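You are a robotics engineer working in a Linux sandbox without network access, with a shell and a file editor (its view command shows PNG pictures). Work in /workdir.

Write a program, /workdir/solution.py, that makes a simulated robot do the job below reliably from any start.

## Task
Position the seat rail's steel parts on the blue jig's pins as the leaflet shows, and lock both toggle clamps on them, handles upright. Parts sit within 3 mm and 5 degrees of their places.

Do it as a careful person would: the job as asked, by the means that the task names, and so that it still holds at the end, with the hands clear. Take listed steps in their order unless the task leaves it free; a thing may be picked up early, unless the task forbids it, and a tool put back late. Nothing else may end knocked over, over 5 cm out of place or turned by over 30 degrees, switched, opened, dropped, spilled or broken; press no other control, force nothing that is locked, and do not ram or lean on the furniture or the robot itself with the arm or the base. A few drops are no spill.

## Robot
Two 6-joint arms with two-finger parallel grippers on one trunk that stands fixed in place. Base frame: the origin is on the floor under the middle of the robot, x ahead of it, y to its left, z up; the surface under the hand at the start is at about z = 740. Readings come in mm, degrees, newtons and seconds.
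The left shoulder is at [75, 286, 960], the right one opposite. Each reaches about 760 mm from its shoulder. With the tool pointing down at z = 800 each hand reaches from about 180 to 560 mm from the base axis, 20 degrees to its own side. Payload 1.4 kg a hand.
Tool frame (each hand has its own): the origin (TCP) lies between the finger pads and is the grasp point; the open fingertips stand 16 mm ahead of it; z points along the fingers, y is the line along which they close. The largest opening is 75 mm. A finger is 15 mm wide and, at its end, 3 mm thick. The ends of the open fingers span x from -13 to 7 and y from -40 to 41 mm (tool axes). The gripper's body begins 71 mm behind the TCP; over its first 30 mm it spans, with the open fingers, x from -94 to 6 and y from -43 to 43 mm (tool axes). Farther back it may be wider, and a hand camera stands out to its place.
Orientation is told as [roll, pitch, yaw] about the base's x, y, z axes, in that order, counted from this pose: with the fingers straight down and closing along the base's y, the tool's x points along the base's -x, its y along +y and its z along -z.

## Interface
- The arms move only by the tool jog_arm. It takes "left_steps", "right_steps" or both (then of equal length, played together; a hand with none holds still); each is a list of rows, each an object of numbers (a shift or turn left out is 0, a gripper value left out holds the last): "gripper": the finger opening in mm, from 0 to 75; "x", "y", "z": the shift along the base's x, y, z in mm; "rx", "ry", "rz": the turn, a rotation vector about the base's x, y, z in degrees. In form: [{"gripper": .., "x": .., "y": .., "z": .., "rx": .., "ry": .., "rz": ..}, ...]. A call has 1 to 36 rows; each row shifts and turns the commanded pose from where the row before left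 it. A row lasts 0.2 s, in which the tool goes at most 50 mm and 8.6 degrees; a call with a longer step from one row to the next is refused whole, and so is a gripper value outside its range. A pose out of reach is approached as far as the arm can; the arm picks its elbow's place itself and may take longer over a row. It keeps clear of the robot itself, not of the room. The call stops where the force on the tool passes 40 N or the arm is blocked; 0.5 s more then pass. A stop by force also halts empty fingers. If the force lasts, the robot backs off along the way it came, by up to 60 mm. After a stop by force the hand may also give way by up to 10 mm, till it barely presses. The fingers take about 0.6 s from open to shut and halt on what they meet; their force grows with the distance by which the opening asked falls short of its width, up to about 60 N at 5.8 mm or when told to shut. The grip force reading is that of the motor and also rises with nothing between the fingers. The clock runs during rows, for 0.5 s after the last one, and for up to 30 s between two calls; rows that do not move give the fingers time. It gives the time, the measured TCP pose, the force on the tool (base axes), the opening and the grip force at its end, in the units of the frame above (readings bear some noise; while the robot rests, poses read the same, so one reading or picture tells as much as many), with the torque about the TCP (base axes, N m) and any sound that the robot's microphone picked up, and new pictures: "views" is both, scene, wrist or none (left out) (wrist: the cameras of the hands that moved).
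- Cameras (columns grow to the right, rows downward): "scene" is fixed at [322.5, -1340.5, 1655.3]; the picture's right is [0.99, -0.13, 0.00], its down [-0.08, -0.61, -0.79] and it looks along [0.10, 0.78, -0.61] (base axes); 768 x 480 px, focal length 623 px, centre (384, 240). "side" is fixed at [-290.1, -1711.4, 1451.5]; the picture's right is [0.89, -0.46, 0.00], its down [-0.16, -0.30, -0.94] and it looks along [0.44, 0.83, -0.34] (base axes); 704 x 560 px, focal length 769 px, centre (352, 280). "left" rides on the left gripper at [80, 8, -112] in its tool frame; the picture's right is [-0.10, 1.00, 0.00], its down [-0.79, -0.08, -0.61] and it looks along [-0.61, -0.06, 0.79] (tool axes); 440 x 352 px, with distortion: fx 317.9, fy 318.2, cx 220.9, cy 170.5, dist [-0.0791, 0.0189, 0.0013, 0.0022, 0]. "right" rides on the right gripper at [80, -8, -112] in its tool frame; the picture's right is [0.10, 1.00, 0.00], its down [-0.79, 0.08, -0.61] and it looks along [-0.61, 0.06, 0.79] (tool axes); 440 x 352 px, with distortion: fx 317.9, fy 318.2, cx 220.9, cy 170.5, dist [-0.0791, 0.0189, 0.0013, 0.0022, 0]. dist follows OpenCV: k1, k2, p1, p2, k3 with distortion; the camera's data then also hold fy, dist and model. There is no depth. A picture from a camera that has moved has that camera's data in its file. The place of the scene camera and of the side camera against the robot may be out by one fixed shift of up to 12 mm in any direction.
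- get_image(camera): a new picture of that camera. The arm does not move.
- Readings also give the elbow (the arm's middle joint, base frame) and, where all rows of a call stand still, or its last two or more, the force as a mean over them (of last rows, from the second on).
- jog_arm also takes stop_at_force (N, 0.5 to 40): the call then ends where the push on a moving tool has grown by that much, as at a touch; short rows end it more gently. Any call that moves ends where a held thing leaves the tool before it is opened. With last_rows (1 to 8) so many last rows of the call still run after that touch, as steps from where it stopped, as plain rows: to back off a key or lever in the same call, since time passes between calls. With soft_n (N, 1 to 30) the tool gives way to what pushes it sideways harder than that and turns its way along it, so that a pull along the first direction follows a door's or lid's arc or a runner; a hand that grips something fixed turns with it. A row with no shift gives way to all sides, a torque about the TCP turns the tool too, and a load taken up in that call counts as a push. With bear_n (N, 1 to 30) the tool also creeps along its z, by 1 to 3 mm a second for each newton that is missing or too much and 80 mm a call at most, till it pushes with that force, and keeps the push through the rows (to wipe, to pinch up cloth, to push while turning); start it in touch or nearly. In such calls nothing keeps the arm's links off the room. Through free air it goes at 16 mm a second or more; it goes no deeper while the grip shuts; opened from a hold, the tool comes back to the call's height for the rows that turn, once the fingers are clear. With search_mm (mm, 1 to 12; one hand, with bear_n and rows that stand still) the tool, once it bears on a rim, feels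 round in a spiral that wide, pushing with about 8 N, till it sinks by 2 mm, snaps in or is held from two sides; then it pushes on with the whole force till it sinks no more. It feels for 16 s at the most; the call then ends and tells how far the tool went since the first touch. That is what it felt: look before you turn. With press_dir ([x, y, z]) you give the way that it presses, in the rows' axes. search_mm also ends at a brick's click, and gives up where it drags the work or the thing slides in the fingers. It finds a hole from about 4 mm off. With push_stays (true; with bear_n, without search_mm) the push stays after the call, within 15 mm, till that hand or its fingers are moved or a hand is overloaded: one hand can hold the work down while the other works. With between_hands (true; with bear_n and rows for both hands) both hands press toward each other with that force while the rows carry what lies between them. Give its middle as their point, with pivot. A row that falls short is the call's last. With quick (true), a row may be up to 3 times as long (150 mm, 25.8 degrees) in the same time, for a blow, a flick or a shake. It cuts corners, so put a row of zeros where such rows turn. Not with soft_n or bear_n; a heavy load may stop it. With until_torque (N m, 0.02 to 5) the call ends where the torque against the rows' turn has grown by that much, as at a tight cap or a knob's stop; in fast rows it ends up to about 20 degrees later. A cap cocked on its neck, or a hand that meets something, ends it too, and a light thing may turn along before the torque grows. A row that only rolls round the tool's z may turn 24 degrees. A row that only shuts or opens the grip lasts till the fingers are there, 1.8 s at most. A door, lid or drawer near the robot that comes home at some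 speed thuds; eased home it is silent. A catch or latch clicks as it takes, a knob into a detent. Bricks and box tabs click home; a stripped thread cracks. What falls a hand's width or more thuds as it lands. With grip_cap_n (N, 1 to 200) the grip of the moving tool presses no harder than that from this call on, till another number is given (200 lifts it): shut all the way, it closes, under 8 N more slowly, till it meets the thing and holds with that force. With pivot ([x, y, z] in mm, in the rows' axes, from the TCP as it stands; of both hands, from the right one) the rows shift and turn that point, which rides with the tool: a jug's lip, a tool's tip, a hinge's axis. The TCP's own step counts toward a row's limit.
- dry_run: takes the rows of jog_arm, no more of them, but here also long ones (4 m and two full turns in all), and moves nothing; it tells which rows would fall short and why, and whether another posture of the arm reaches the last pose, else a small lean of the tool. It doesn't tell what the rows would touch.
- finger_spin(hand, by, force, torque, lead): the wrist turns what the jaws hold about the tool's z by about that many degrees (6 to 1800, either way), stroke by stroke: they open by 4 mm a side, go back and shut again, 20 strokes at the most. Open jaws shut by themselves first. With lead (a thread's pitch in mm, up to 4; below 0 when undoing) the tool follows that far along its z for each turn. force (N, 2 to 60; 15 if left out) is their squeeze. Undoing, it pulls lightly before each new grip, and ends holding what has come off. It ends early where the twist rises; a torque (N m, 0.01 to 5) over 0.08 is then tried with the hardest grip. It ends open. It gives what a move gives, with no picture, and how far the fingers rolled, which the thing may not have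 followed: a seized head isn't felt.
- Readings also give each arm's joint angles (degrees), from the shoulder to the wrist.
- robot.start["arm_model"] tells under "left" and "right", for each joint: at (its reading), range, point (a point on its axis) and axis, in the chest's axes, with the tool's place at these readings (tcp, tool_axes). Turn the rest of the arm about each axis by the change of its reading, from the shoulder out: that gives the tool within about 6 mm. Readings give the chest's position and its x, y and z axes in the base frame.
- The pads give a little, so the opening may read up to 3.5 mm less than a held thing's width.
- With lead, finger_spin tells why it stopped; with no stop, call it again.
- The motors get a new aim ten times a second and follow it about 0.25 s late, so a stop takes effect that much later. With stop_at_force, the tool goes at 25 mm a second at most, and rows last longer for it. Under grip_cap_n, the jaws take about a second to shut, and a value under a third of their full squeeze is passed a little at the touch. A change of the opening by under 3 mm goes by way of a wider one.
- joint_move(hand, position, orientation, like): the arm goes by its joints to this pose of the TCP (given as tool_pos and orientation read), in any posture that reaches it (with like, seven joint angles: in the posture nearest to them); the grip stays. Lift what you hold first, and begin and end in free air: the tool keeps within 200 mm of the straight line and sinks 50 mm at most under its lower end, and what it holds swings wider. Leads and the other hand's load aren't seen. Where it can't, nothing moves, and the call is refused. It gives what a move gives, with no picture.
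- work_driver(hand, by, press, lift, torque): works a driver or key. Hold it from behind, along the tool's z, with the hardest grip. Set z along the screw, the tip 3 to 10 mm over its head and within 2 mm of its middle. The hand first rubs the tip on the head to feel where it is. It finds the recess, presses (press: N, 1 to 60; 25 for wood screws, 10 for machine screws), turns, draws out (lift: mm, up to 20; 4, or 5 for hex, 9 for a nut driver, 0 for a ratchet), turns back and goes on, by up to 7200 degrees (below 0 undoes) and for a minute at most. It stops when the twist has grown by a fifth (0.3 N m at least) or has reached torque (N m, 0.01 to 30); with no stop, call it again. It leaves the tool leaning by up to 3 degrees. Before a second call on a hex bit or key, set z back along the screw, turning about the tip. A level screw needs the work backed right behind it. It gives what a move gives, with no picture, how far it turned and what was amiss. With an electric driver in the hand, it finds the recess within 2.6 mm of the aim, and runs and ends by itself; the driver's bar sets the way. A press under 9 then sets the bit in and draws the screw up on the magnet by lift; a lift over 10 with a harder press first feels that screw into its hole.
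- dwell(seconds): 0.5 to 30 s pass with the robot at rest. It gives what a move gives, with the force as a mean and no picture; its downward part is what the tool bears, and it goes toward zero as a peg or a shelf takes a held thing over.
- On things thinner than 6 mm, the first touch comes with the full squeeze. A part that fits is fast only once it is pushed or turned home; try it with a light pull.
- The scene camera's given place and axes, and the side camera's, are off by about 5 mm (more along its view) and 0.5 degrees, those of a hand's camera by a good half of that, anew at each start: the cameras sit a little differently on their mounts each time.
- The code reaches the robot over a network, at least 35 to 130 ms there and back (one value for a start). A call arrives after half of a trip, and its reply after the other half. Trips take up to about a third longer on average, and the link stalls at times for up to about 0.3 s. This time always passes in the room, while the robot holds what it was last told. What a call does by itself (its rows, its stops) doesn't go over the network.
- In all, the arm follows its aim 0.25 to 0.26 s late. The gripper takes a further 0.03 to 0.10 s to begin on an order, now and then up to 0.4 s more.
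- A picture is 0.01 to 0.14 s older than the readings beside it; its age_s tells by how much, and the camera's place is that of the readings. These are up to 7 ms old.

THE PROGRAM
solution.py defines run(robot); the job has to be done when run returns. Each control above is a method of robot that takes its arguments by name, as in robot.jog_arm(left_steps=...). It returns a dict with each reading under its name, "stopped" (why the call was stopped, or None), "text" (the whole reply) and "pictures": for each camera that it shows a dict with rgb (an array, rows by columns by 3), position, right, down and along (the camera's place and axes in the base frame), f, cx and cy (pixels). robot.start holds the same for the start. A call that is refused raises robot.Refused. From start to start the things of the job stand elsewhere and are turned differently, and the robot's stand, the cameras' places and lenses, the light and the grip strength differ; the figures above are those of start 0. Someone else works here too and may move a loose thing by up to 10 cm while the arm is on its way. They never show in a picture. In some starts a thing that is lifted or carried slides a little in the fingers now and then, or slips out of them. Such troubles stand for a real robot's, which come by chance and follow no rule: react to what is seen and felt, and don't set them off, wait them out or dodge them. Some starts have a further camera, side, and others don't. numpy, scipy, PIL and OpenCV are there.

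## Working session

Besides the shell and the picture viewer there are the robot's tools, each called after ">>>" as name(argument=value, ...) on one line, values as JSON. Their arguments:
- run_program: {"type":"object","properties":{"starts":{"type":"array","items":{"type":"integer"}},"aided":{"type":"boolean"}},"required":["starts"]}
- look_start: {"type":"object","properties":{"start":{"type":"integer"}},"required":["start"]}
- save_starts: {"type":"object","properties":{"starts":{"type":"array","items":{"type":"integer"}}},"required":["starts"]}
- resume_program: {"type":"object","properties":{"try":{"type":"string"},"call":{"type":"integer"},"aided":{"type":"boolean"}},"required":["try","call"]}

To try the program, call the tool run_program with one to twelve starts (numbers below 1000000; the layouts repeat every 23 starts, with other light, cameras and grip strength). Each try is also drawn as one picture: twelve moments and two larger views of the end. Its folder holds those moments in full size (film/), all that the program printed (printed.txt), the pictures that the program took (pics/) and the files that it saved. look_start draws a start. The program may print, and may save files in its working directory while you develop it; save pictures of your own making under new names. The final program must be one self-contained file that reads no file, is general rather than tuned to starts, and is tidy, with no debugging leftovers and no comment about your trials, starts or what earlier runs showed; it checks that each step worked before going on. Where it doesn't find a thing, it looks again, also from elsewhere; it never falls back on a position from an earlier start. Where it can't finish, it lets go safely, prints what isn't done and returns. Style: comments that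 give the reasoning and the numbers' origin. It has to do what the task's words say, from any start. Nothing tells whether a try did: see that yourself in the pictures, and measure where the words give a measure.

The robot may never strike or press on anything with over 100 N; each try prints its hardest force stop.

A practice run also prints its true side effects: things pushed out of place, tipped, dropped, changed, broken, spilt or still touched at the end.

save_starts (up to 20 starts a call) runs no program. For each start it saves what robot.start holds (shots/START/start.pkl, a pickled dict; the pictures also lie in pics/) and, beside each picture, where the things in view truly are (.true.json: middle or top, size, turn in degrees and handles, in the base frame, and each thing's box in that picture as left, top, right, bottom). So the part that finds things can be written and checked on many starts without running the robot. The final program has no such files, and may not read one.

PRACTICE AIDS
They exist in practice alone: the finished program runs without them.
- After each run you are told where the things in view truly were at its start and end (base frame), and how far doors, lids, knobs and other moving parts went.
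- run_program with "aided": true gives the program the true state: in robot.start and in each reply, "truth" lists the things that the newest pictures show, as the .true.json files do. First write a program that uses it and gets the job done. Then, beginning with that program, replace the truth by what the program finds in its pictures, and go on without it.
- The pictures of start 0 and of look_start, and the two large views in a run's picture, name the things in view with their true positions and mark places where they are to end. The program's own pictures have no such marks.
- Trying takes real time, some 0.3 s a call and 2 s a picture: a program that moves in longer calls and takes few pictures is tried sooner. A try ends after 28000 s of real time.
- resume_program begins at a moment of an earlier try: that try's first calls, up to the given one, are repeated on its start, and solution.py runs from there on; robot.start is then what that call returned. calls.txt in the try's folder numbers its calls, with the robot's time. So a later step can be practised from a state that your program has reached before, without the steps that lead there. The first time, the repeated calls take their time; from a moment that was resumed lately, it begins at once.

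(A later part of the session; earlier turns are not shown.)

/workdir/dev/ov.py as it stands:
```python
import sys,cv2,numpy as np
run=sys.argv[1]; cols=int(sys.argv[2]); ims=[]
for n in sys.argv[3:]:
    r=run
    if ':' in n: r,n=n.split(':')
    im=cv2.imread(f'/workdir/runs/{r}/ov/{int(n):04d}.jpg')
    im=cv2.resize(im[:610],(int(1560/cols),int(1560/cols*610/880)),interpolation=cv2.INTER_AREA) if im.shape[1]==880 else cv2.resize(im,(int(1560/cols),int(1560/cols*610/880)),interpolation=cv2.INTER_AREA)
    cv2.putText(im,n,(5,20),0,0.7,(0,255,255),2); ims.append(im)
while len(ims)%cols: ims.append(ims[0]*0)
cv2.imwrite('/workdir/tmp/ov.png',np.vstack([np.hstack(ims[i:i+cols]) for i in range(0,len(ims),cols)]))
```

```bash
cd /workdir; W=400 dev/lg 019_start8 114 122 "XX" | head -30; echo; W=400 dev/lg 019_start7 209 220 "XX" | head -50; sed -n 112,120p runs/019_start8/calls.txt; python3 dev/ov.py 019_start8 3 113 115 $(ls runs/019_start8/ov/0*.jpg | awk -F'[/.]' '$4+0>116{print $4+0}' | head -1)
```

```text
[114] travel right [586 -114.2 807.9] q[21 73 29 70 82 -108.] off[0 0 -2 0.9 -0.1 0.1]
[115] look right: jig q0.55 sh0.2 s33
[116] !! stopped in row 4 (right hand): the force on the tool passed its limit at 40 N (the readings are from after the stop); the commanded pose is now the measured one | stops so far: 1, the hardest at 40 N / stopped in row 4 (right hand): the force on the tool passed its limit at 40 N (the readings are from after the stop); the commanded pose is now the measured one
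[116] nudge SETBACK stopped in row 4 (right hand): the force on the tool passed its limit at 40 N (the readings are from after the stop); the commanded pose is now the measured one
[116] settle SETBACK stopped in row 4 (right hand): the force on the tool passed its limit at 40 N (the readings are from after the stop); the commanded pose is now the measured one
[116] pick SETBACK stopped in row 4 (right hand): the force on the tool passed its limit at 40 N (the readings are from after the stop); the commanded pose is now the measured one
[116] back_off
[117] nudge off [-0.1 -4 6.2 -5.1 -0.5 0.2] dp [6.7 3.4 9.2] F[4.7 1.4 1 ]
[118] nudge off [-0.2 -7.5 6.7 -7.6 -0.2 -0.6] dp [27.1 9.7 38.8] F[-4.1 -1.5 3.6]
[119] nudge off [-0.2 -5.3 5.6 -4.6 -0.4 0 ] dp [11.2 3.5 24.6] F[-4.5 -2.2 1.2]
[119] survey
[119] next_move [594.2 -86.7 739.8] -> 30.7 bulkhead right grip(w1.6 pitch18 askew[6 -3 41.] way[0.1 0.1 1 ]) table[362.4 -55.2 740 ]@-95 (0 calls, cpu 16.2)
[119] pick bulkhead right grip(w1.6 pitch18 askew[6 -3 41.] way[0.1 0.1 1 ])
[119] look_at right bulkhead 112.4
[119] ROUTE None 18.0
[119] ROUTE None 9.0
[119] travel SETBACK the right arm has no clear way
[119] look_at SETBACK the right arm has no clear way
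[119] pick SETBACK the right arm has no clear way
[119] back_off
[119] survey
[119] next_move [594.2 -86.7 739.8] -> 27.0 bulkhead right grip(w1.6 pitch-0 askew[5 2 38.] way[0.1 0 1 ]) table[338.4 -20.8 740 ]@-20 (0 calls, cpu 17.8)
[119] pick bulkhead right grip(w1.6 pitch-0 askew[5 2 38.] way[0.1 0 1 ])
[119] look_at right bulkhead 112.4
[120] travel right [564.2 -227.1 895.9] q[2 31 93 28 60 -113.] off[0.4 -1 0.9 -3.1 -0.7 1.7]
[121] look right: jig q0.68 sh0.6 s1; bulkh q0.77 sh1.0 s6D e[-16.8 0.3 -0.2] -1d tilt0/0
[122] travel right [578.4 -104.2 813.1] q[25 66 44 61 90 -108.] off[-0.2 -2.5 2 -2.6 -1.4 -0.9]

[209] nudge off [-0.1 1.1 -1.1 1 -0.3 -0.1] dp [-2.6 0.4 -6.7] F[4.5 -0.7 0.1]
[210] nudge off [-0.1 -0.3 0.4 -0.2 -0.2 -0.1] dp [-0.3 -0.6 0.9] F[-4.8 1.9 0 ]
[211] nudge off [-0.1 -0 -0.3 -0.1 -0.2 -0.1] dp [1.4 -1.6 2.3] F[-2.2 0.8 0.2]
[211] survey
[211] next_move [671 -426.4 740.2] -> 28.5 nut right grip(w19 pitch40) table[479.9 -535.3 740 ]@58
[211] pick nut right grip(w19 pitch40)
[211] look_at right nut 99.6
[211] ROUTE None 18.0
[211] ROUTE None 9.0
[211] travel SETBACK the right arm has no clear way
[211] look_at SETBACK the right arm has no clear way
[211] pick SETBACK the right arm has no clear way
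[211] back_off
[211] survey
[211] next_move [671 -426.4 740.2] -> 30.5 nut right grip(w19 pitch40) table[479.9 -535.3 740 ]@58
[211] pick nut right grip(w19 pitch40)
[211] look_at right nut 99.6
[211] ROUTE None 18.0
[211] ROUTE None 9.0
[211] travel SETBACK the right arm has no clear way
[211] look_at SETBACK the right arm has no clear way
[211] pick SETBACK the right arm has no clear way
[211] back_off
[211] survey
[211] next_move [671 -426.4 740.2] -> 32.5 nut right grip(w19 pitch40) table[479.9 -535.3 740 ]@58
[211] pick nut right grip(w19 pitch40)
[211] look_at right nut 99.6
[211] ROUTE None 18.0
[211] ROUTE None 9.0
[211] travel SETBACK the right arm has no clear way
[211] look_at SETBACK the right arm has no clear way
[211] pick SETBACK the right arm has no clear way
[211] back_off
[211] survey
[211] next_move [671 -426.4 740.2] -> 34.5 nut right grip(w19 pitch40) table[479.9 -535.3 740 ]@58
[211] pick nut right grip(w19 pitch40)
[211] look_at right nut 99.6
[211] ROUTE None 18.0
[211] ROUTE None 9.0
[211] travel SETBACK the right arm has no clear way
[211] look_at SETBACK the right arm has no clear way
[211] pick SETBACK the right arm has no clear way
[211] back_off
[211] survey
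[211] next_move [671 -426.4 740.2] -> 36.5 nut right grip(w19 pitch40) table[479.9 -535.3 740 ]@58
[211] pick nut right grip(w19 pitch40)
[211] look_at right nut 99.6
[212] travel right [585.3 -488.2 835.1] q[-29 70 32 58 50 -33.] off[-0 0 -0.5 0.1 0.3 -0.1]
[213] look right: jig q0.71 sh0.1 s12; nut q0.82 sh1.0 s3 e[-5.9 -5.5 -0.1] -1d tilt0/0
[214] travel right [663.6 -434.5 796.4] q[-17 74 33 39 61 -37.] off[0 0.3 -0.7 0.2 0.1 -0.1]
112 575.6 s jog_arm
113 575.8 s get_image
114 583.9 s jog_arm
115 584.0 s get_image
116 586.6 s jog_arm
117 588.0 s jog_arm
118 589.4 s jog_arm
119 590.8 s jog_arm
120 624.8 s jog_arm
```

View /workdir/runs/019_start8/film.png

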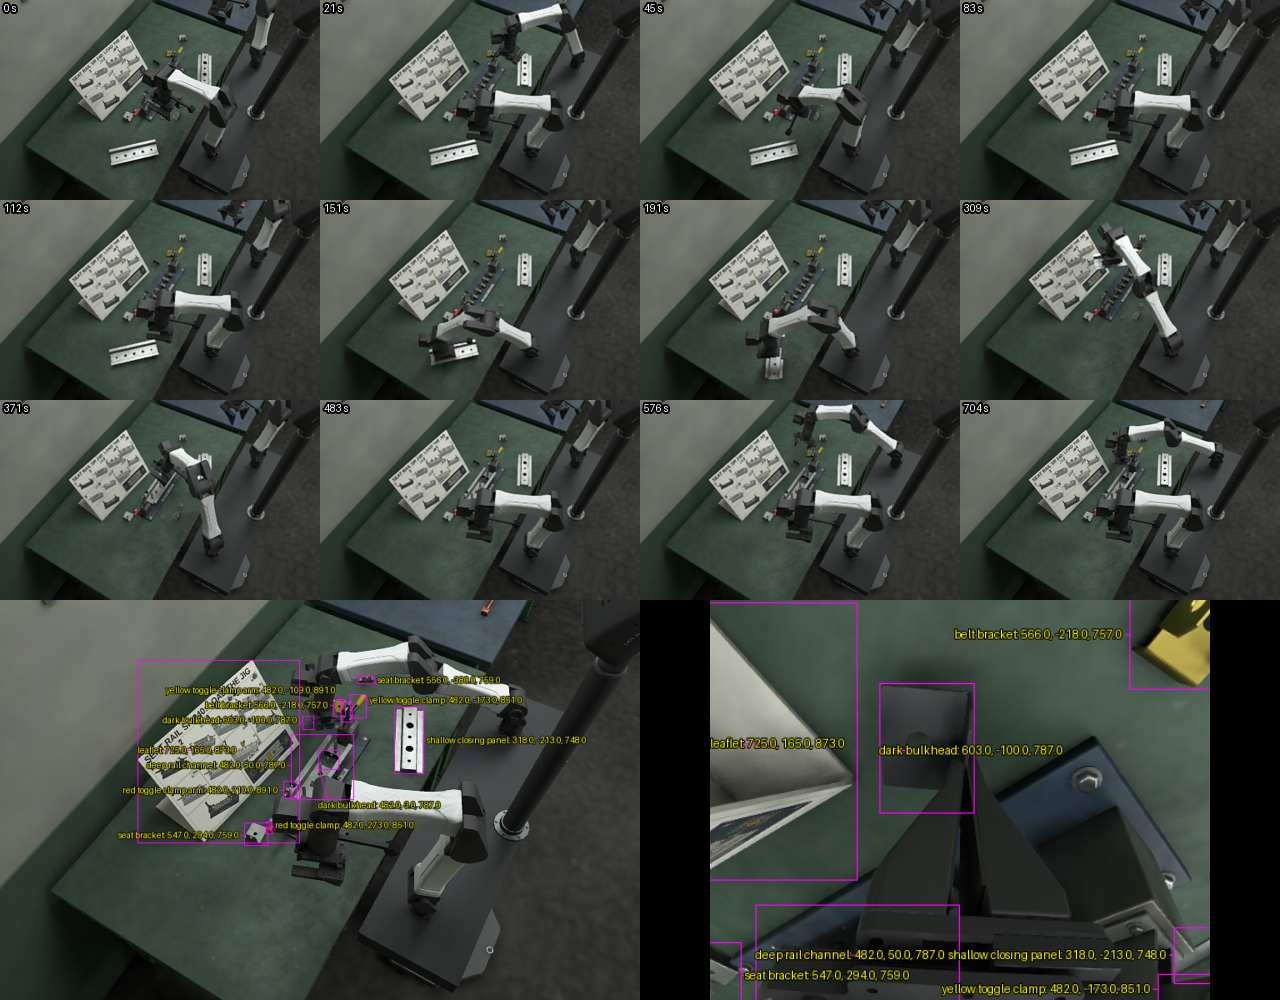

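```bash
cd /workdir; grep -n "pick panel" runs/019_start10/dev.txt | head -3; n=$(grep -m1 "pick panel" runs/019_start10/dev.txt | cut -c2-5 | tr -d ' '); W=200 dev/lg 019_start10 $((n-1)) $((n+32)) "look_at|survey|slide SET|back_off|pick SET"; grep "next_move" runs/019_start10/dev.txt | tail -15 | cut -c1-170
```

```text
294:[ 204    739s] pick panel right grip(w47 pitch-0)
321:[ 222    801s] pick panel right grip(w47 pitch-0)
348:[ 240    860s] pick panel right grip(w47 pitch-0)
[203] travel right [379.3 -205.7 879.3] q[17 10 117 33 96 17.] off[-0.1 -0.5 1.1 -1.1 0.5 0.1]
[204] look right: jig q0.73 sh0.3 s2; nut q0.73 sh0.7 s1 e[-2.8 1.2 -0.3] 0d tilt0/0
[204] seated True nut [0 0 0 0 0 0.]
[204] next_move [283.4 -629.9 739.8] -> 2.8 panel right grip(w47 pitch-0) jig[0 0 59.8]@0
[204] pick panel right grip(w47 pitch-0)
[205] travel right [281.2 -616.3 853.3] q[-59 38 83 58 91 37.] off[-0.2 -1.2 1.9 -1.2 0.3 -0.2]
[206] look right: panel q0.88 sh0.7 s21 e[-2.5 -0.1 -0.5] -0d tilt0/0
[207] travel right [283.1 -629.8 797.6] q[-59 45 84 50 92 36.] off[-0.2 -1.5 2.1 -2 -0.1 -0.4]
[208] look right: 
[209] nudge shake off [-0.1 -1.5 2.4 -1.1 0.2 -0.2] dp [-4.3 4.5 0.9] F[0.2 -1 -0.3]
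[210] nudge shake off [-0.1 -1 2.2 -0.9 0 -0.3] dp [-4.3 5.6 -1.1] F[-0.3 0.8 0.4]
[211] nudge shake off [-0.2 -0.4 1.5 -0.4 -0 -0 ] dp [-4.7 4.9 -2.7] F[0.8 0.1 0.2]
[212] nudge shake off [-0.1 -0.2 0.8 -0.1 0 -0 ] dp [-2.9 3 -1.7] F[0.2 -0.6 1 ]
[213] nudge shake off [-0.1 -0.1 0.1 0.1 0.1 -0.2] dp [-1.1 0.2 0.2] F[0.7 -0.1 -0.4]
[213] settle tol 2.0 miss [1.4 0.2] 
[214] slide miss [1.1 -1.4 2.5 0.4 0.2 -0.2] F[-0.4 0.9 -0.9]
[215] nudge shake off [-0.1 -0.1 0.1 0.2 0 -0.1] dp [-1.5 0.8 0.2] F[0.1 -1.5 -1.1]
[215] settle tol 1.6 miss [1.5 0.3] 
[216] grip 0 -> 48.2 49.3N
[217] !! stopped in row 6 (right hand): the held thing left the tool; the commanded pose is now the measured one | stopped in row 6 (right hand): the held thing left the tool; the commanded pose is no
[218] nudge off [-0.2 0.6 -1.8 0.4 -0.3 -0.8] dp [2.6 -6.5 2.2] F[0.9 -1.5 0.1]
[219] travel right [179.7 -711.5 927.8] q[-77 37 67 81 67 -103.] off[-0.6 1.6 -3.6 2 -1 -1.6]
[220] look right: jig q0.76 sh0.4 s2; panel q0.75 sh0.9 s0 e[-3.5 0.2 -0.3] 0d tilt0/0
[221] travel right [222.2 -700.9 913 ] q[-66 36 70 77 81 -111.] off[-0.7 1.5 -2.8 1.8 -1.2 -1.4]
[222] look right: jig q0.77 sh0.3 s1
[222] next_move [283 -630.6 739.9] -> 2.8 panel right grip(w47 pitch-0) jig[0 0 59.8]@0
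[222] pick panel right grip(w47 pitch-0)
[223] travel right [283.3 -624 851.5] q[-59 38 82 59 91 37.] off[-0.6 1.3 -1.6 0.6 -0.9 -1.4]
[224] look right: panel q0.88 sh0.7 s19 e[-2.6 0.3 -0.3] 0d tilt0/0
[225] travel right [287.1 -634.5 796.5] q[-59 45 84 50 92 36.] off[-0.4 1.1 -2.1 0.9 -1 -1 ]
[226] look right: 
[227] nudge shake off [-0.5 0.6 -1.6 0.4 -0.8 -1.1] dp [1.5 -5.6 2 ] F[-1.3 0 -0.8]
[228] nudge shake off [-0.3 0.3 -0.8 0.1 -0.3 -0.6] dp [0.5 -3.6 0.9] F[0.4 -0.9 -0.2]
[229] nudge shake off [-0.1 0.3 -0.5 0.2 -0 -0.1] dp [0.2 -1.8 -0.1] F[1.2 -1 -0.3]
[229] settle tol 2.0 miss [1.8 -0.2] 
[230] slide miss [-0.2 0.4 -0.4 0 -0.1 -0.2] F[-0.4 1.2 -0.2]
[231] nudge shake off [-0 -0.1 -0.2 -0.1 0.1 -0.1] dp [0.6 -1.8 1.4] F[0.3 -0.3 0.2]
[232] nudge shake off [0.1 -0 -0.3 0.1 -0.1 -0.1] dp [1.7 -0.9 1.1] F[-0.5 -0.5 -0.2]
[233] nudge shake off [0.2 -0.2 0.2 -0.1 -0 -0.1] dp [1.2 0.5 1 ] F[0.2 0.5 -0.2]
[233] settle tol 1.6 miss [0.9 1 ] 
[234] grip 0 -> 47.8 50.4N
[235] !! stopped in row 6 (right hand): the held thing left the tool; the commanded pose is now the measured one | stopped in row 6 (right hand): the held thing left the tool; the commanded pose is no
[236] nudge off [-0.1 0.1 -0.2 0.2 -0 -0.1] dp [-0.6 -0.6 0.4] F[1.3 0.3 0.1]
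[ 222    801s] next_move [ 283.  -630.6  739.9] -> 2.8 panel right grip(w47 pitch-0) jig[ 0.   0.  59.8]@0 (0 calls, cpu 1.0)
[ 240    860s] next_move [ 285.4 -633.2  740. ] -> 2.7 panel right grip(w47 pitch-0) jig[ 0.   0.  59.8]@0 (0 calls, cpu 0.9)
[ 256    903s] next_move [ 286.8 -634.4  740. ] -> 2.8 panel right grip(w47 pitch-0) jig[ 0.   0.  59.8]@0 (0 calls, cpu 0.8)
[ 271    940s] next_move [ 288.7 -635.7  739.9] -> 2.8 panel right grip(w47 pitch-0) jig[ 0.   0.  59.8]@0 (0 calls, cpu 1.1)
[ 284    976s] next_move [ 288.3 -636.1  739.9] -> 4.8 panel right grip(w47 pitch-0) jig[ 0.   0.  59.8]@0 (0 calls, cpu 1.1)
[ 298   1010s] next_move [ 289.3 -637.3  740.1] -> 2.7 panel right grip(w47 pitch-0) jig[ 0.   0.  59.8]@0 (0 calls, cpu 1.0)
[ 313   1049s] next_move [ 291.  -639.3  740. ] -> 2.8 panel right grip(w47 pitch-0) jig[ 0.   0.  59.8]@0 (0 calls, cpu 1.1)
[ 328   1088s] next_move [ 292.2 -640.6  740.1] -> 2.7 panel right grip(w47 pitch-0) jig[ 0.   0.  59.8]@0 (0 calls, cpu 0.9)
[ 343   1126s] next_move [ 292. -642.  740.] -> 2.7 panel right grip(w47 pitch-0) jig[ 0.   0.  59.8]@0 (0 calls, cpu 1.1)
[ 357   1166s] next_move [ 290.7 -642.1  739.9] -> 2.8 panel right grip(w47 pitch-0) jig[ 0.   0.  59.8]@0 (0 calls, cpu 0.9)
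[ 371   1208s] next_move [ 292.2 -642.6  739.6] -> 4.9 panel right grip(w47 pitch-0) jig[ 0.   0.  59.8]@0 (0 calls, cpu 0.7)
[ 385   1240s] next_move [ 294.4 -644.2  740.1] -> 2.7 panel right grip(w47 pitch-0) jig[ 0.   0.  59.8]@0 (0 calls, cpu 0.6)
[ 400   1279s] next_move [ 295.5 -645.1  740. ] -> 2.7 panel right grip(w47 pitch-0) jig[ 0.   0.  59.8]@0 (0 calls, cpu 0.9)
[ 414   1316s] next_move [ 296.3 -646.3  740.1] -> 2.7 panel right grip(w47 pitch-0) jig[ 0.   0.  59.8]@0 (0 calls, cpu 0.9)
[ 428   1352s] next_move [ 297.  -648.2  740. ] -> 2.7 panel right grip(w47 pitch-0) jig[ 0.   0.  59.8]@0 (0 calls, cpu 1.0)
```

```bash
cd /workdir; grep "next_move\|SETBACK" runs/019_start15/dev.txt | grep -v "settle SET"| cut -c1-190;  W=200 dev/lg 019_start15 318 340 "look_at|survey|slide SET|back_off|pick SET"
```

```text
[  27    117s] next_move [314.2  54.5 740.1] -> 1.0 channel right grip(w-43 pitch-0) jig[ 0.  0. 34.]@0 (0 calls, cpu 1.4)
[  37    160s] pick SETBACK the right arm won't come to rest at its aim
[  41    165s] next_move [314.1  54.5 740. ] -> 3.0 channel right grip(w-43 pitch-0) jig[ 0.  0. 34.]@0 (0 calls, cpu 1.5)
[  73    295s] next_move [ 336.6 -136.4  739.6] -> 2.6 bulkhead right grip(w1.6 pitch20) jig[  0.  -45.   35.6]@180 (0 calls, cpu 3.6)
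[  98    379s] next_move [417.  114.  739.6] -> 6.7 bulkhead right grip(w1.6 pitch-0) jig[ 0.  45.  35.6]@0 (0 calls, cpu 1.2)
[ 128    491s] next_move [231.2  20.1 740. ] -> 10.7 nut right grip(w19 pitch30) jig[ 0.  45.  37.2]@0 (0 calls, cpu 2.9)
[ 139    531s] pick SETBACK the right arm won't come to rest at its aim
[ 143    537s] next_move [231.2  20.1 740.1] -> 12.7 nut right grip(w19 pitch30) jig[ 0.  45.  37.2]@0 (0 calls, cpu 4.5)
[ 153    562s] pick SETBACK the right arm won't come to rest at its aim
[ 156    566s] next_move [231.3  20.  740.1] -> 14.7 nut right grip(w19 pitch30) jig[ 0.  45.  37.2]@0 (0 calls, cpu 5.0)
[ 165    586s] pick SETBACK the right arm won't come to rest at its aim
[ 168    590s] next_move [231.3  20.  740.1] -> 16.6 nut right grip(w19 pitch30) jig[ 0.  45.  37.2]@0 (0 calls, cpu 4.1)
[ 177    608s] pick SETBACK the right arm won't come to rest at its aim
[ 180    612s] next_move [231.3  20.  740.2] -> 18.6 nut right grip(w19 pitch30) jig[ 0.  45.  37.2]@0 (0 calls, cpu 3.8)
[ 189    632s] pick SETBACK the right arm won't come to rest at its aim
[ 192    636s] next_move [231.4  20.  740.2] -> 18.8 nut right grip(w19 pitch-10) table[270.6  18.  740. ]@122 (0 calls, cpu 4.8)
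[ 211    690s] next_move [269.8  18.  740. ] -> 8.0 nut right grip(w19 pitch20) jig[  0.  -45.   37.2]@0 (0 calls, cpu 3.8)
[ 238    779s] next_move [435.5  36.9 739.8] -> 23.5 nut right grip(w19 pitch50) table[418.   54.8 740. ]@76 (0 calls, cpu 1.6)
[ 260    847s] next_move [417.8  53.6 739.9] -> 9.6 nut right grip(w19 pitch20) jig[ 0.  45.  37.2]@0 (0 calls, cpu 1.0)
[ 287    944s] next_move [ 320.4 -498.4  740.1] -> 2.6 panel right grip(w47 pitch-0) jig[ 0.   0.  59.8]@0 (0 calls, cpu 1.1)
[ 297    984s] pick SETBACK the right arm won't come to rest at its aim
[ 301    990s] next_move [ 320.4 -498.4  740.1] -> 4.7 panel right grip(w47 pitch-0) jig[ 0.   0.  59.8]@0 (0 calls, cpu 1.1)
[ 314   1038s]   travel SETBACK stopped in row 15 (right hand): the held thing left the tool; the commanded pose is now the measured one
[ 314   1038s] put SETBACK stopped in row 15 (right hand): the held thing left the tool; the commanded pose is now the measured one
[318] look right: jig q0.64 sh0.3 s2; seat q0.77 sh1.0 s1 e[-4 -5.2 0.5] -1d tilt0/0; belt q0.72 sh1.0 s0 e[-3.9 -4.8 0.4] 0d tilt0/0 missing ['pane']
[319] travel right [244.3 -521.5 992 ] q[-51 3 100 72 75 -80.] off[0.9 -2.3 0.2 0.4 0.6 3.1]
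[320] look right: jig q0.64 sh0.4 s1 missing ['pane']
[321] travel right [222.1 -642.7 909.3] q[-70 26 90 64 68 -98.] off[1.2 -2.1 0.5 0.1 0.4 3.6]
[322] look right: jig q0.66 sh0.2 s1 missing ['pane']
[323] travel right [575.6 -435 923.7] q[-19 55 42 66 63 -60.] off[0.7 -1.3 -1.1 1 0.5 3.1]
[324] look right: jig q0.80 sh0.1 s1 missing ['pane']
[325] travel right [497.9 -397.3 987.2] q[-14 33 62 66 75 -42.] off[0.5 -1.8 0.1 0.7 0.3 2.9]
[326] look right: jig q0.73 sh0.1 s3 missing ['pane']
[327] travel right [558.4 -382.3 913.8] q[-12 43 63 51 72 -41.] off[0.6 -2.1 0.9 0.3 0.5 2.9]
[328] look right: jig q0.82 sh0.0 s0 missing ['pane']
[329] travel right [520.3 -352.1 945.2] q[-8 34 71 53 80 -25.] off[0.7 -2.2 0.8 0.3 0.5 3.1]
[330] look right: jig q0.78 sh0.0 s1 missing ['pane']
[331] travel right [606.6 -366 961.2] q[-10 50 43 56 74 -28.] off[0.8 -1.5 -1 1 0.6 3 ]
[332] look right: missing ['pane']
[333] travel right [302.9 14.6 1025.8] q[63 25 67 83 98 -100.] off[0.4 -1.5 -0.1 0.6 0.2 2.7]
[334] look right: missing ['pane']
[335] travel right [231.5 -376.8 1048.4] q[-25 -9 98 86 90 0.] off[1 -1.8 0.3 0.7 0.5 3.2]
[336] look scene: jig q0.79 sh0.6 s6; panel q0.66 sh0.9 s0 e[-2.4 10.3 -0.3] 0d tilt0/180
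[336] Traceback (most recent call last):
 File "solution.py", line 2016, in work2
 try: work()
 ~~~~^^
 File "solution.py", line 1890, in work
 self.insist(lambda: self.load(kind), lambda: not self.room.vacant(kind))
 ~~~~~~~~~~~^^^^^^^^^^^^^^^^^^^^^^^^^^^^^^^^^^^^^^^^^^^^^^^^^^^^^^^^^^^^^
 File "solution.py", line 1877, in insist
 step()
 ~~~~^^
 File "solution.py", line 1890, in <lambda>
 self.insist(lambda: self.load(kind), lambda: not self.room.vacant(kind))
 ~~~~~~~~~^^^^^^
 File "solution.py", line 1802, in load
 ~~~~~~~~~~~^^^^^^^^
 File "solution.py", line 1951, in g
 try: r = f(s, *a, **k)
 ~^^^^^^^^^^^^
 for hand, goal in self.planner.lookouts(wanted, hands, max(map(self.margin, hands)) + 5)[:3]:
 ~~~~~~~~~~~~~~~~~~~~~^^^^^^^^^^^^^^^^^^^^^^^^^^^^^^^^^^^^^^^^^^^^^^^^^
 File "solution.py", line 1528, in lookouts
 point = cells[RANDOM.choice(len(cells), p=wanted / wanted.sum())]
 ~~~~~~~~~~~~~^^^^^^^^^^^^^^^^^^^^^^^^^^^^^^^^^^^^^
 File "numpy/random/_generator.pyx", line 864, in numpy.random._generator.Generator.choice
ValueError: a must be a positive integer unless no samples are taken
```

```bash
cd /workdir; ls; wc -l src/*; cat dev/build.sh; cat src/p1*.py
```

```text
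dev
pics
runs
shots
solution.py
src
start0
tmp
   154 src/p1_geometry.py
   125 src/p2_shapes.py
   183 src/p3_kinds.py
   237 src/p4_vision.py
   143 src/p5_belief.py
   108 src/p6_arm.py
   222 src/p7_room.py
   374 src/p8_plan.py
   368 src/p9_job.py
  1914 total
#!/bin/bash
# build.sh            dev build     build.sh TRY CALL   dev build that resumes     build.sh final
cd /workdir
cat src/p*.py > solution.py
if [ "$1" != final ]; then
  if [ -n "$1" ]; then echo "RESUME = ('$1', $2)" >> solution.py; else echo "RESUME = None" >> solution.py; fi
  cat dev/hooks.py >> solution.py
fi
python3 -m py_compile solution.py && rm -rf __pycache__
"""Load the seat rail's steel parts on the blue jig's pins and lock both toggle clamps.

The arms are soft and truly lie up to 6 degrees from where they are read, while a
hole has to meet its pin within 3 mm. So everything is done by sight:

* Wire models of the fingers, the jig and the parts are fitted to the edges in the
  pictures, and one Kalman filter turns these fits into the places of the things and
  the errors of the arms and cameras.
* For each part a grip is chosen that is within reach and clear both where the part
  lies and on its pins. Where there is none, the part is first set down elsewhere.
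* Every step is checked in a new picture before the next one begins.

Units are mm and degrees; a pose is a 4 x 4 matrix.
"""
import functools
import itertools
import math

import cv2
import numpy as np
from scipy.sparse.csgraph import dijkstra
from scipy.spatial import ConvexHull
from scipy.spatial.distance import cdist

TABLE_Z = 740.0  # from the robot's data sheet; the filter takes up the last millimetres
HANDS = ("right", "left")
SIDE = {"right": 1.0, "left": -1.0}  # the left arm is the mirror image of the right one
RANDOM = np.random.default_rng(0)
UP = np.array([0.0, 0.0, 1.0])


# ---------------------------------------------------------------------------- poses

def rx(angle):
    c, s = math.cos(math.radians(angle)), math.sin(math.radians(angle))
    return np.array([[1, 0, 0], [0, c, -s], [0, s, c]])


def ry(angle):
    c, s = math.cos(math.radians(angle)), math.sin(math.radians(angle))
    return np.array([[c, 0, s], [0, 1, 0], [-s, 0, c]])


def rz(angle):
    c, s = math.cos(math.radians(angle)), math.sin(math.radians(angle))
    return np.array([[c, -s, 0], [s, c, 0], [0, 0, 1]])


def pose(R=None, p=(0, 0, 0)):
    T = np.eye(4)
    T[:3, 3] = p
    if R is not None:
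        T[:3, :3] = R
    return T


def shift(x=0.0, y=0.0, z=0.0):
    return pose(None, (x, y, z))


def lying(x, y, yaw):
    """The pose of a thing that lies on the table."""
    return pose(rz(yaw), (x, y, TABLE_Z))


def inv(T):
    return pose(T[:3, :3].T, -T[:3, :3].T @ T[:3, 3])


def carry(T, points):
    return points @ T[:3, :3].T + T[:3, 3]


def twist(v):
    """The pose for a shift and a rotation vector."""
    return pose(cv2.Rodrigues(np.radians(np.array(v[3:6], float)))[0], v[:3])


def untwist(T):
    """The shift and the rotation vector of a pose that is turned by well under 180 degrees."""
    axis = np.array([T[2, 1] - T[1, 2], T[0, 2] - T[2, 0], T[1, 0] - T[0, 1]]) / 2
    sine = np.linalg.norm(axis)
    angle = math.degrees(math.atan2(sine, (np.trace(T[:3, :3]) - 1) / 2))
    return np.concatenate([T[:3, 3], axis * (angle / sine if sine > 1e-12 else 0.0)])


def unit(v):
    return v / (np.linalg.norm(v, axis=-1, keepdims=True) + 1e-12)


def apart(A, B):
    return np.linalg.norm(A[:3, 3] - B[:3, 3])


# ------------------------------------------------------------------------ kinematics
# The link sizes and joint ranges are those of the robot's arm model, written in closed
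# form: joint 1 swings the arm's plane, joints 2 to 4 bend in it, 5 and 6 tilt and roll.

DOWN = np.diag([-1.0, 1.0, -1.0])  # the tool's axes at orientation [0, 0, 0]
UPPER_ARM, FOREARM, FOREARM_BEND, WRIST = 264.0, 252.24, 13.76, 74.0
WRIST_TO_TCP = np.array([44.0, 0.0, 166.3])
# The ranges, less 3 degrees for the friction that a command has to overcome. The elbow
# is straight at 13.8 degrees, where a small step of the tool would need a large one of it.
JOINT_MIN = np.array([-120.0, -60.0, 27.0, -85.0, 15.0, -114.0])
JOINT_MAX = np.array([120.0, 115.0, 165.0, 85.0, 165.0, 114.0])


def arm_points(hand, q):
    """Shoulder, elbow, end of the forearm and wrist centre."""
    angles = np.radians([90.0, q[1], q[1] + q[2] - FOREARM_BEND, q[1] + q[2] + q[3]])
    lengths = np.array([20.0, UPPER_ARM, FOREARM, WRIST])
    out, up = np.cumsum(lengths * np.sin(angles)), np.cumsum(lengths * np.cos(angles))
    swing = math.radians(SIDE[hand] * q[0])
    return np.array([60 + out * math.cos(swing), out * math.sin(swing) - 300 * SIDE[hand], 960 + up]).T


def forward(hand, q):
    s = SIDE[hand]
    R = rz(s * q[0]) @ ry(q[1] + q[2] + q[3] - 180) @ rx(s * (90 - q[4])) @ DOWN @ rz(s * q[5])
    return pose(R, arm_points(hand, q)[3] + R @ WRIST_TO_TCP)


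def inverse(hand, T):
    """The joint angles (elbow up) for a pose or an array of poses; the arm is stretched out where it is too far."""
    s = SIDE[hand]
    x, y, z = (T[..., :3, 3] - T[..., :3, :3] @ WRIST_TO_TCP - (60, -300 * s, 960)).T
    span, (Rx, Ry, Rz) = np.hypot(x, y), (T[..., :3, :3] @ DOWN).T
    sideways = [(x * axis[1] - y * axis[0]) / span for axis in (Rx, Ry, Rz)]  # out of the arm's plane
    tilt, roll = np.arctan2(-sideways[2], np.hypot(*sideways[:2])), np.arctan2(*sideways[:2])
    bend = np.arctan2((x * Rz[0] + y * Rz[1]) / span, Rz[2]) + np.pi
    out, up = span - 20 - WRIST * np.sin(bend), z - WRIST * np.cos(bend)
    fold = np.arccos(np.clip((out ** 2 + up ** 2 - UPPER_ARM ** 2 - FOREARM ** 2) / (2 * UPPER_ARM * FOREARM), -1, 1))
    shoulder = np.arctan2(out, up) - np.arctan2(FOREARM * np.sin(fold), UPPER_ARM + FOREARM * np.cos(fold))
    q = np.degrees([s * np.arctan2(y, x), shoulder, fold, bend - shoulder - fold, -s * tilt, -s * roll]).T
    return q + (0, 0, FOREARM_BEND, -FOREARM_BEND, 90, 0)


def levers(q):
    """Measures of how far out the arm's weight hangs from joints 2 to 5."""
    upper, fore, wrist, tilt = np.sin(np.radians([q[1], q[1] + q[2] - FOREARM_BEND, q[1] + q[2] + q[3], q[4] - 90]))
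    return np.array([upper + 0.6 * fore + 0.2 * wrist, fore + 0.4 * wrist, wrist, tilt])


def leeway(q):
    """How far the joints are from the nearest end of their ranges; below 0 out of reach."""
    return np.minimum(q - JOINT_MIN, JOINT_MAX - q).min(-1)


def read_joints(reply, hand):
    """Joint angles from the tool's pose, which is read more finely than they are."""
    roll, pitch, yaw = reply[hand + "_orientation"]
    return inverse(hand, pose(rz(yaw) @ ry(pitch) @ rx(roll) @ DOWN, reply[hand + "_tool_pos"]))
```

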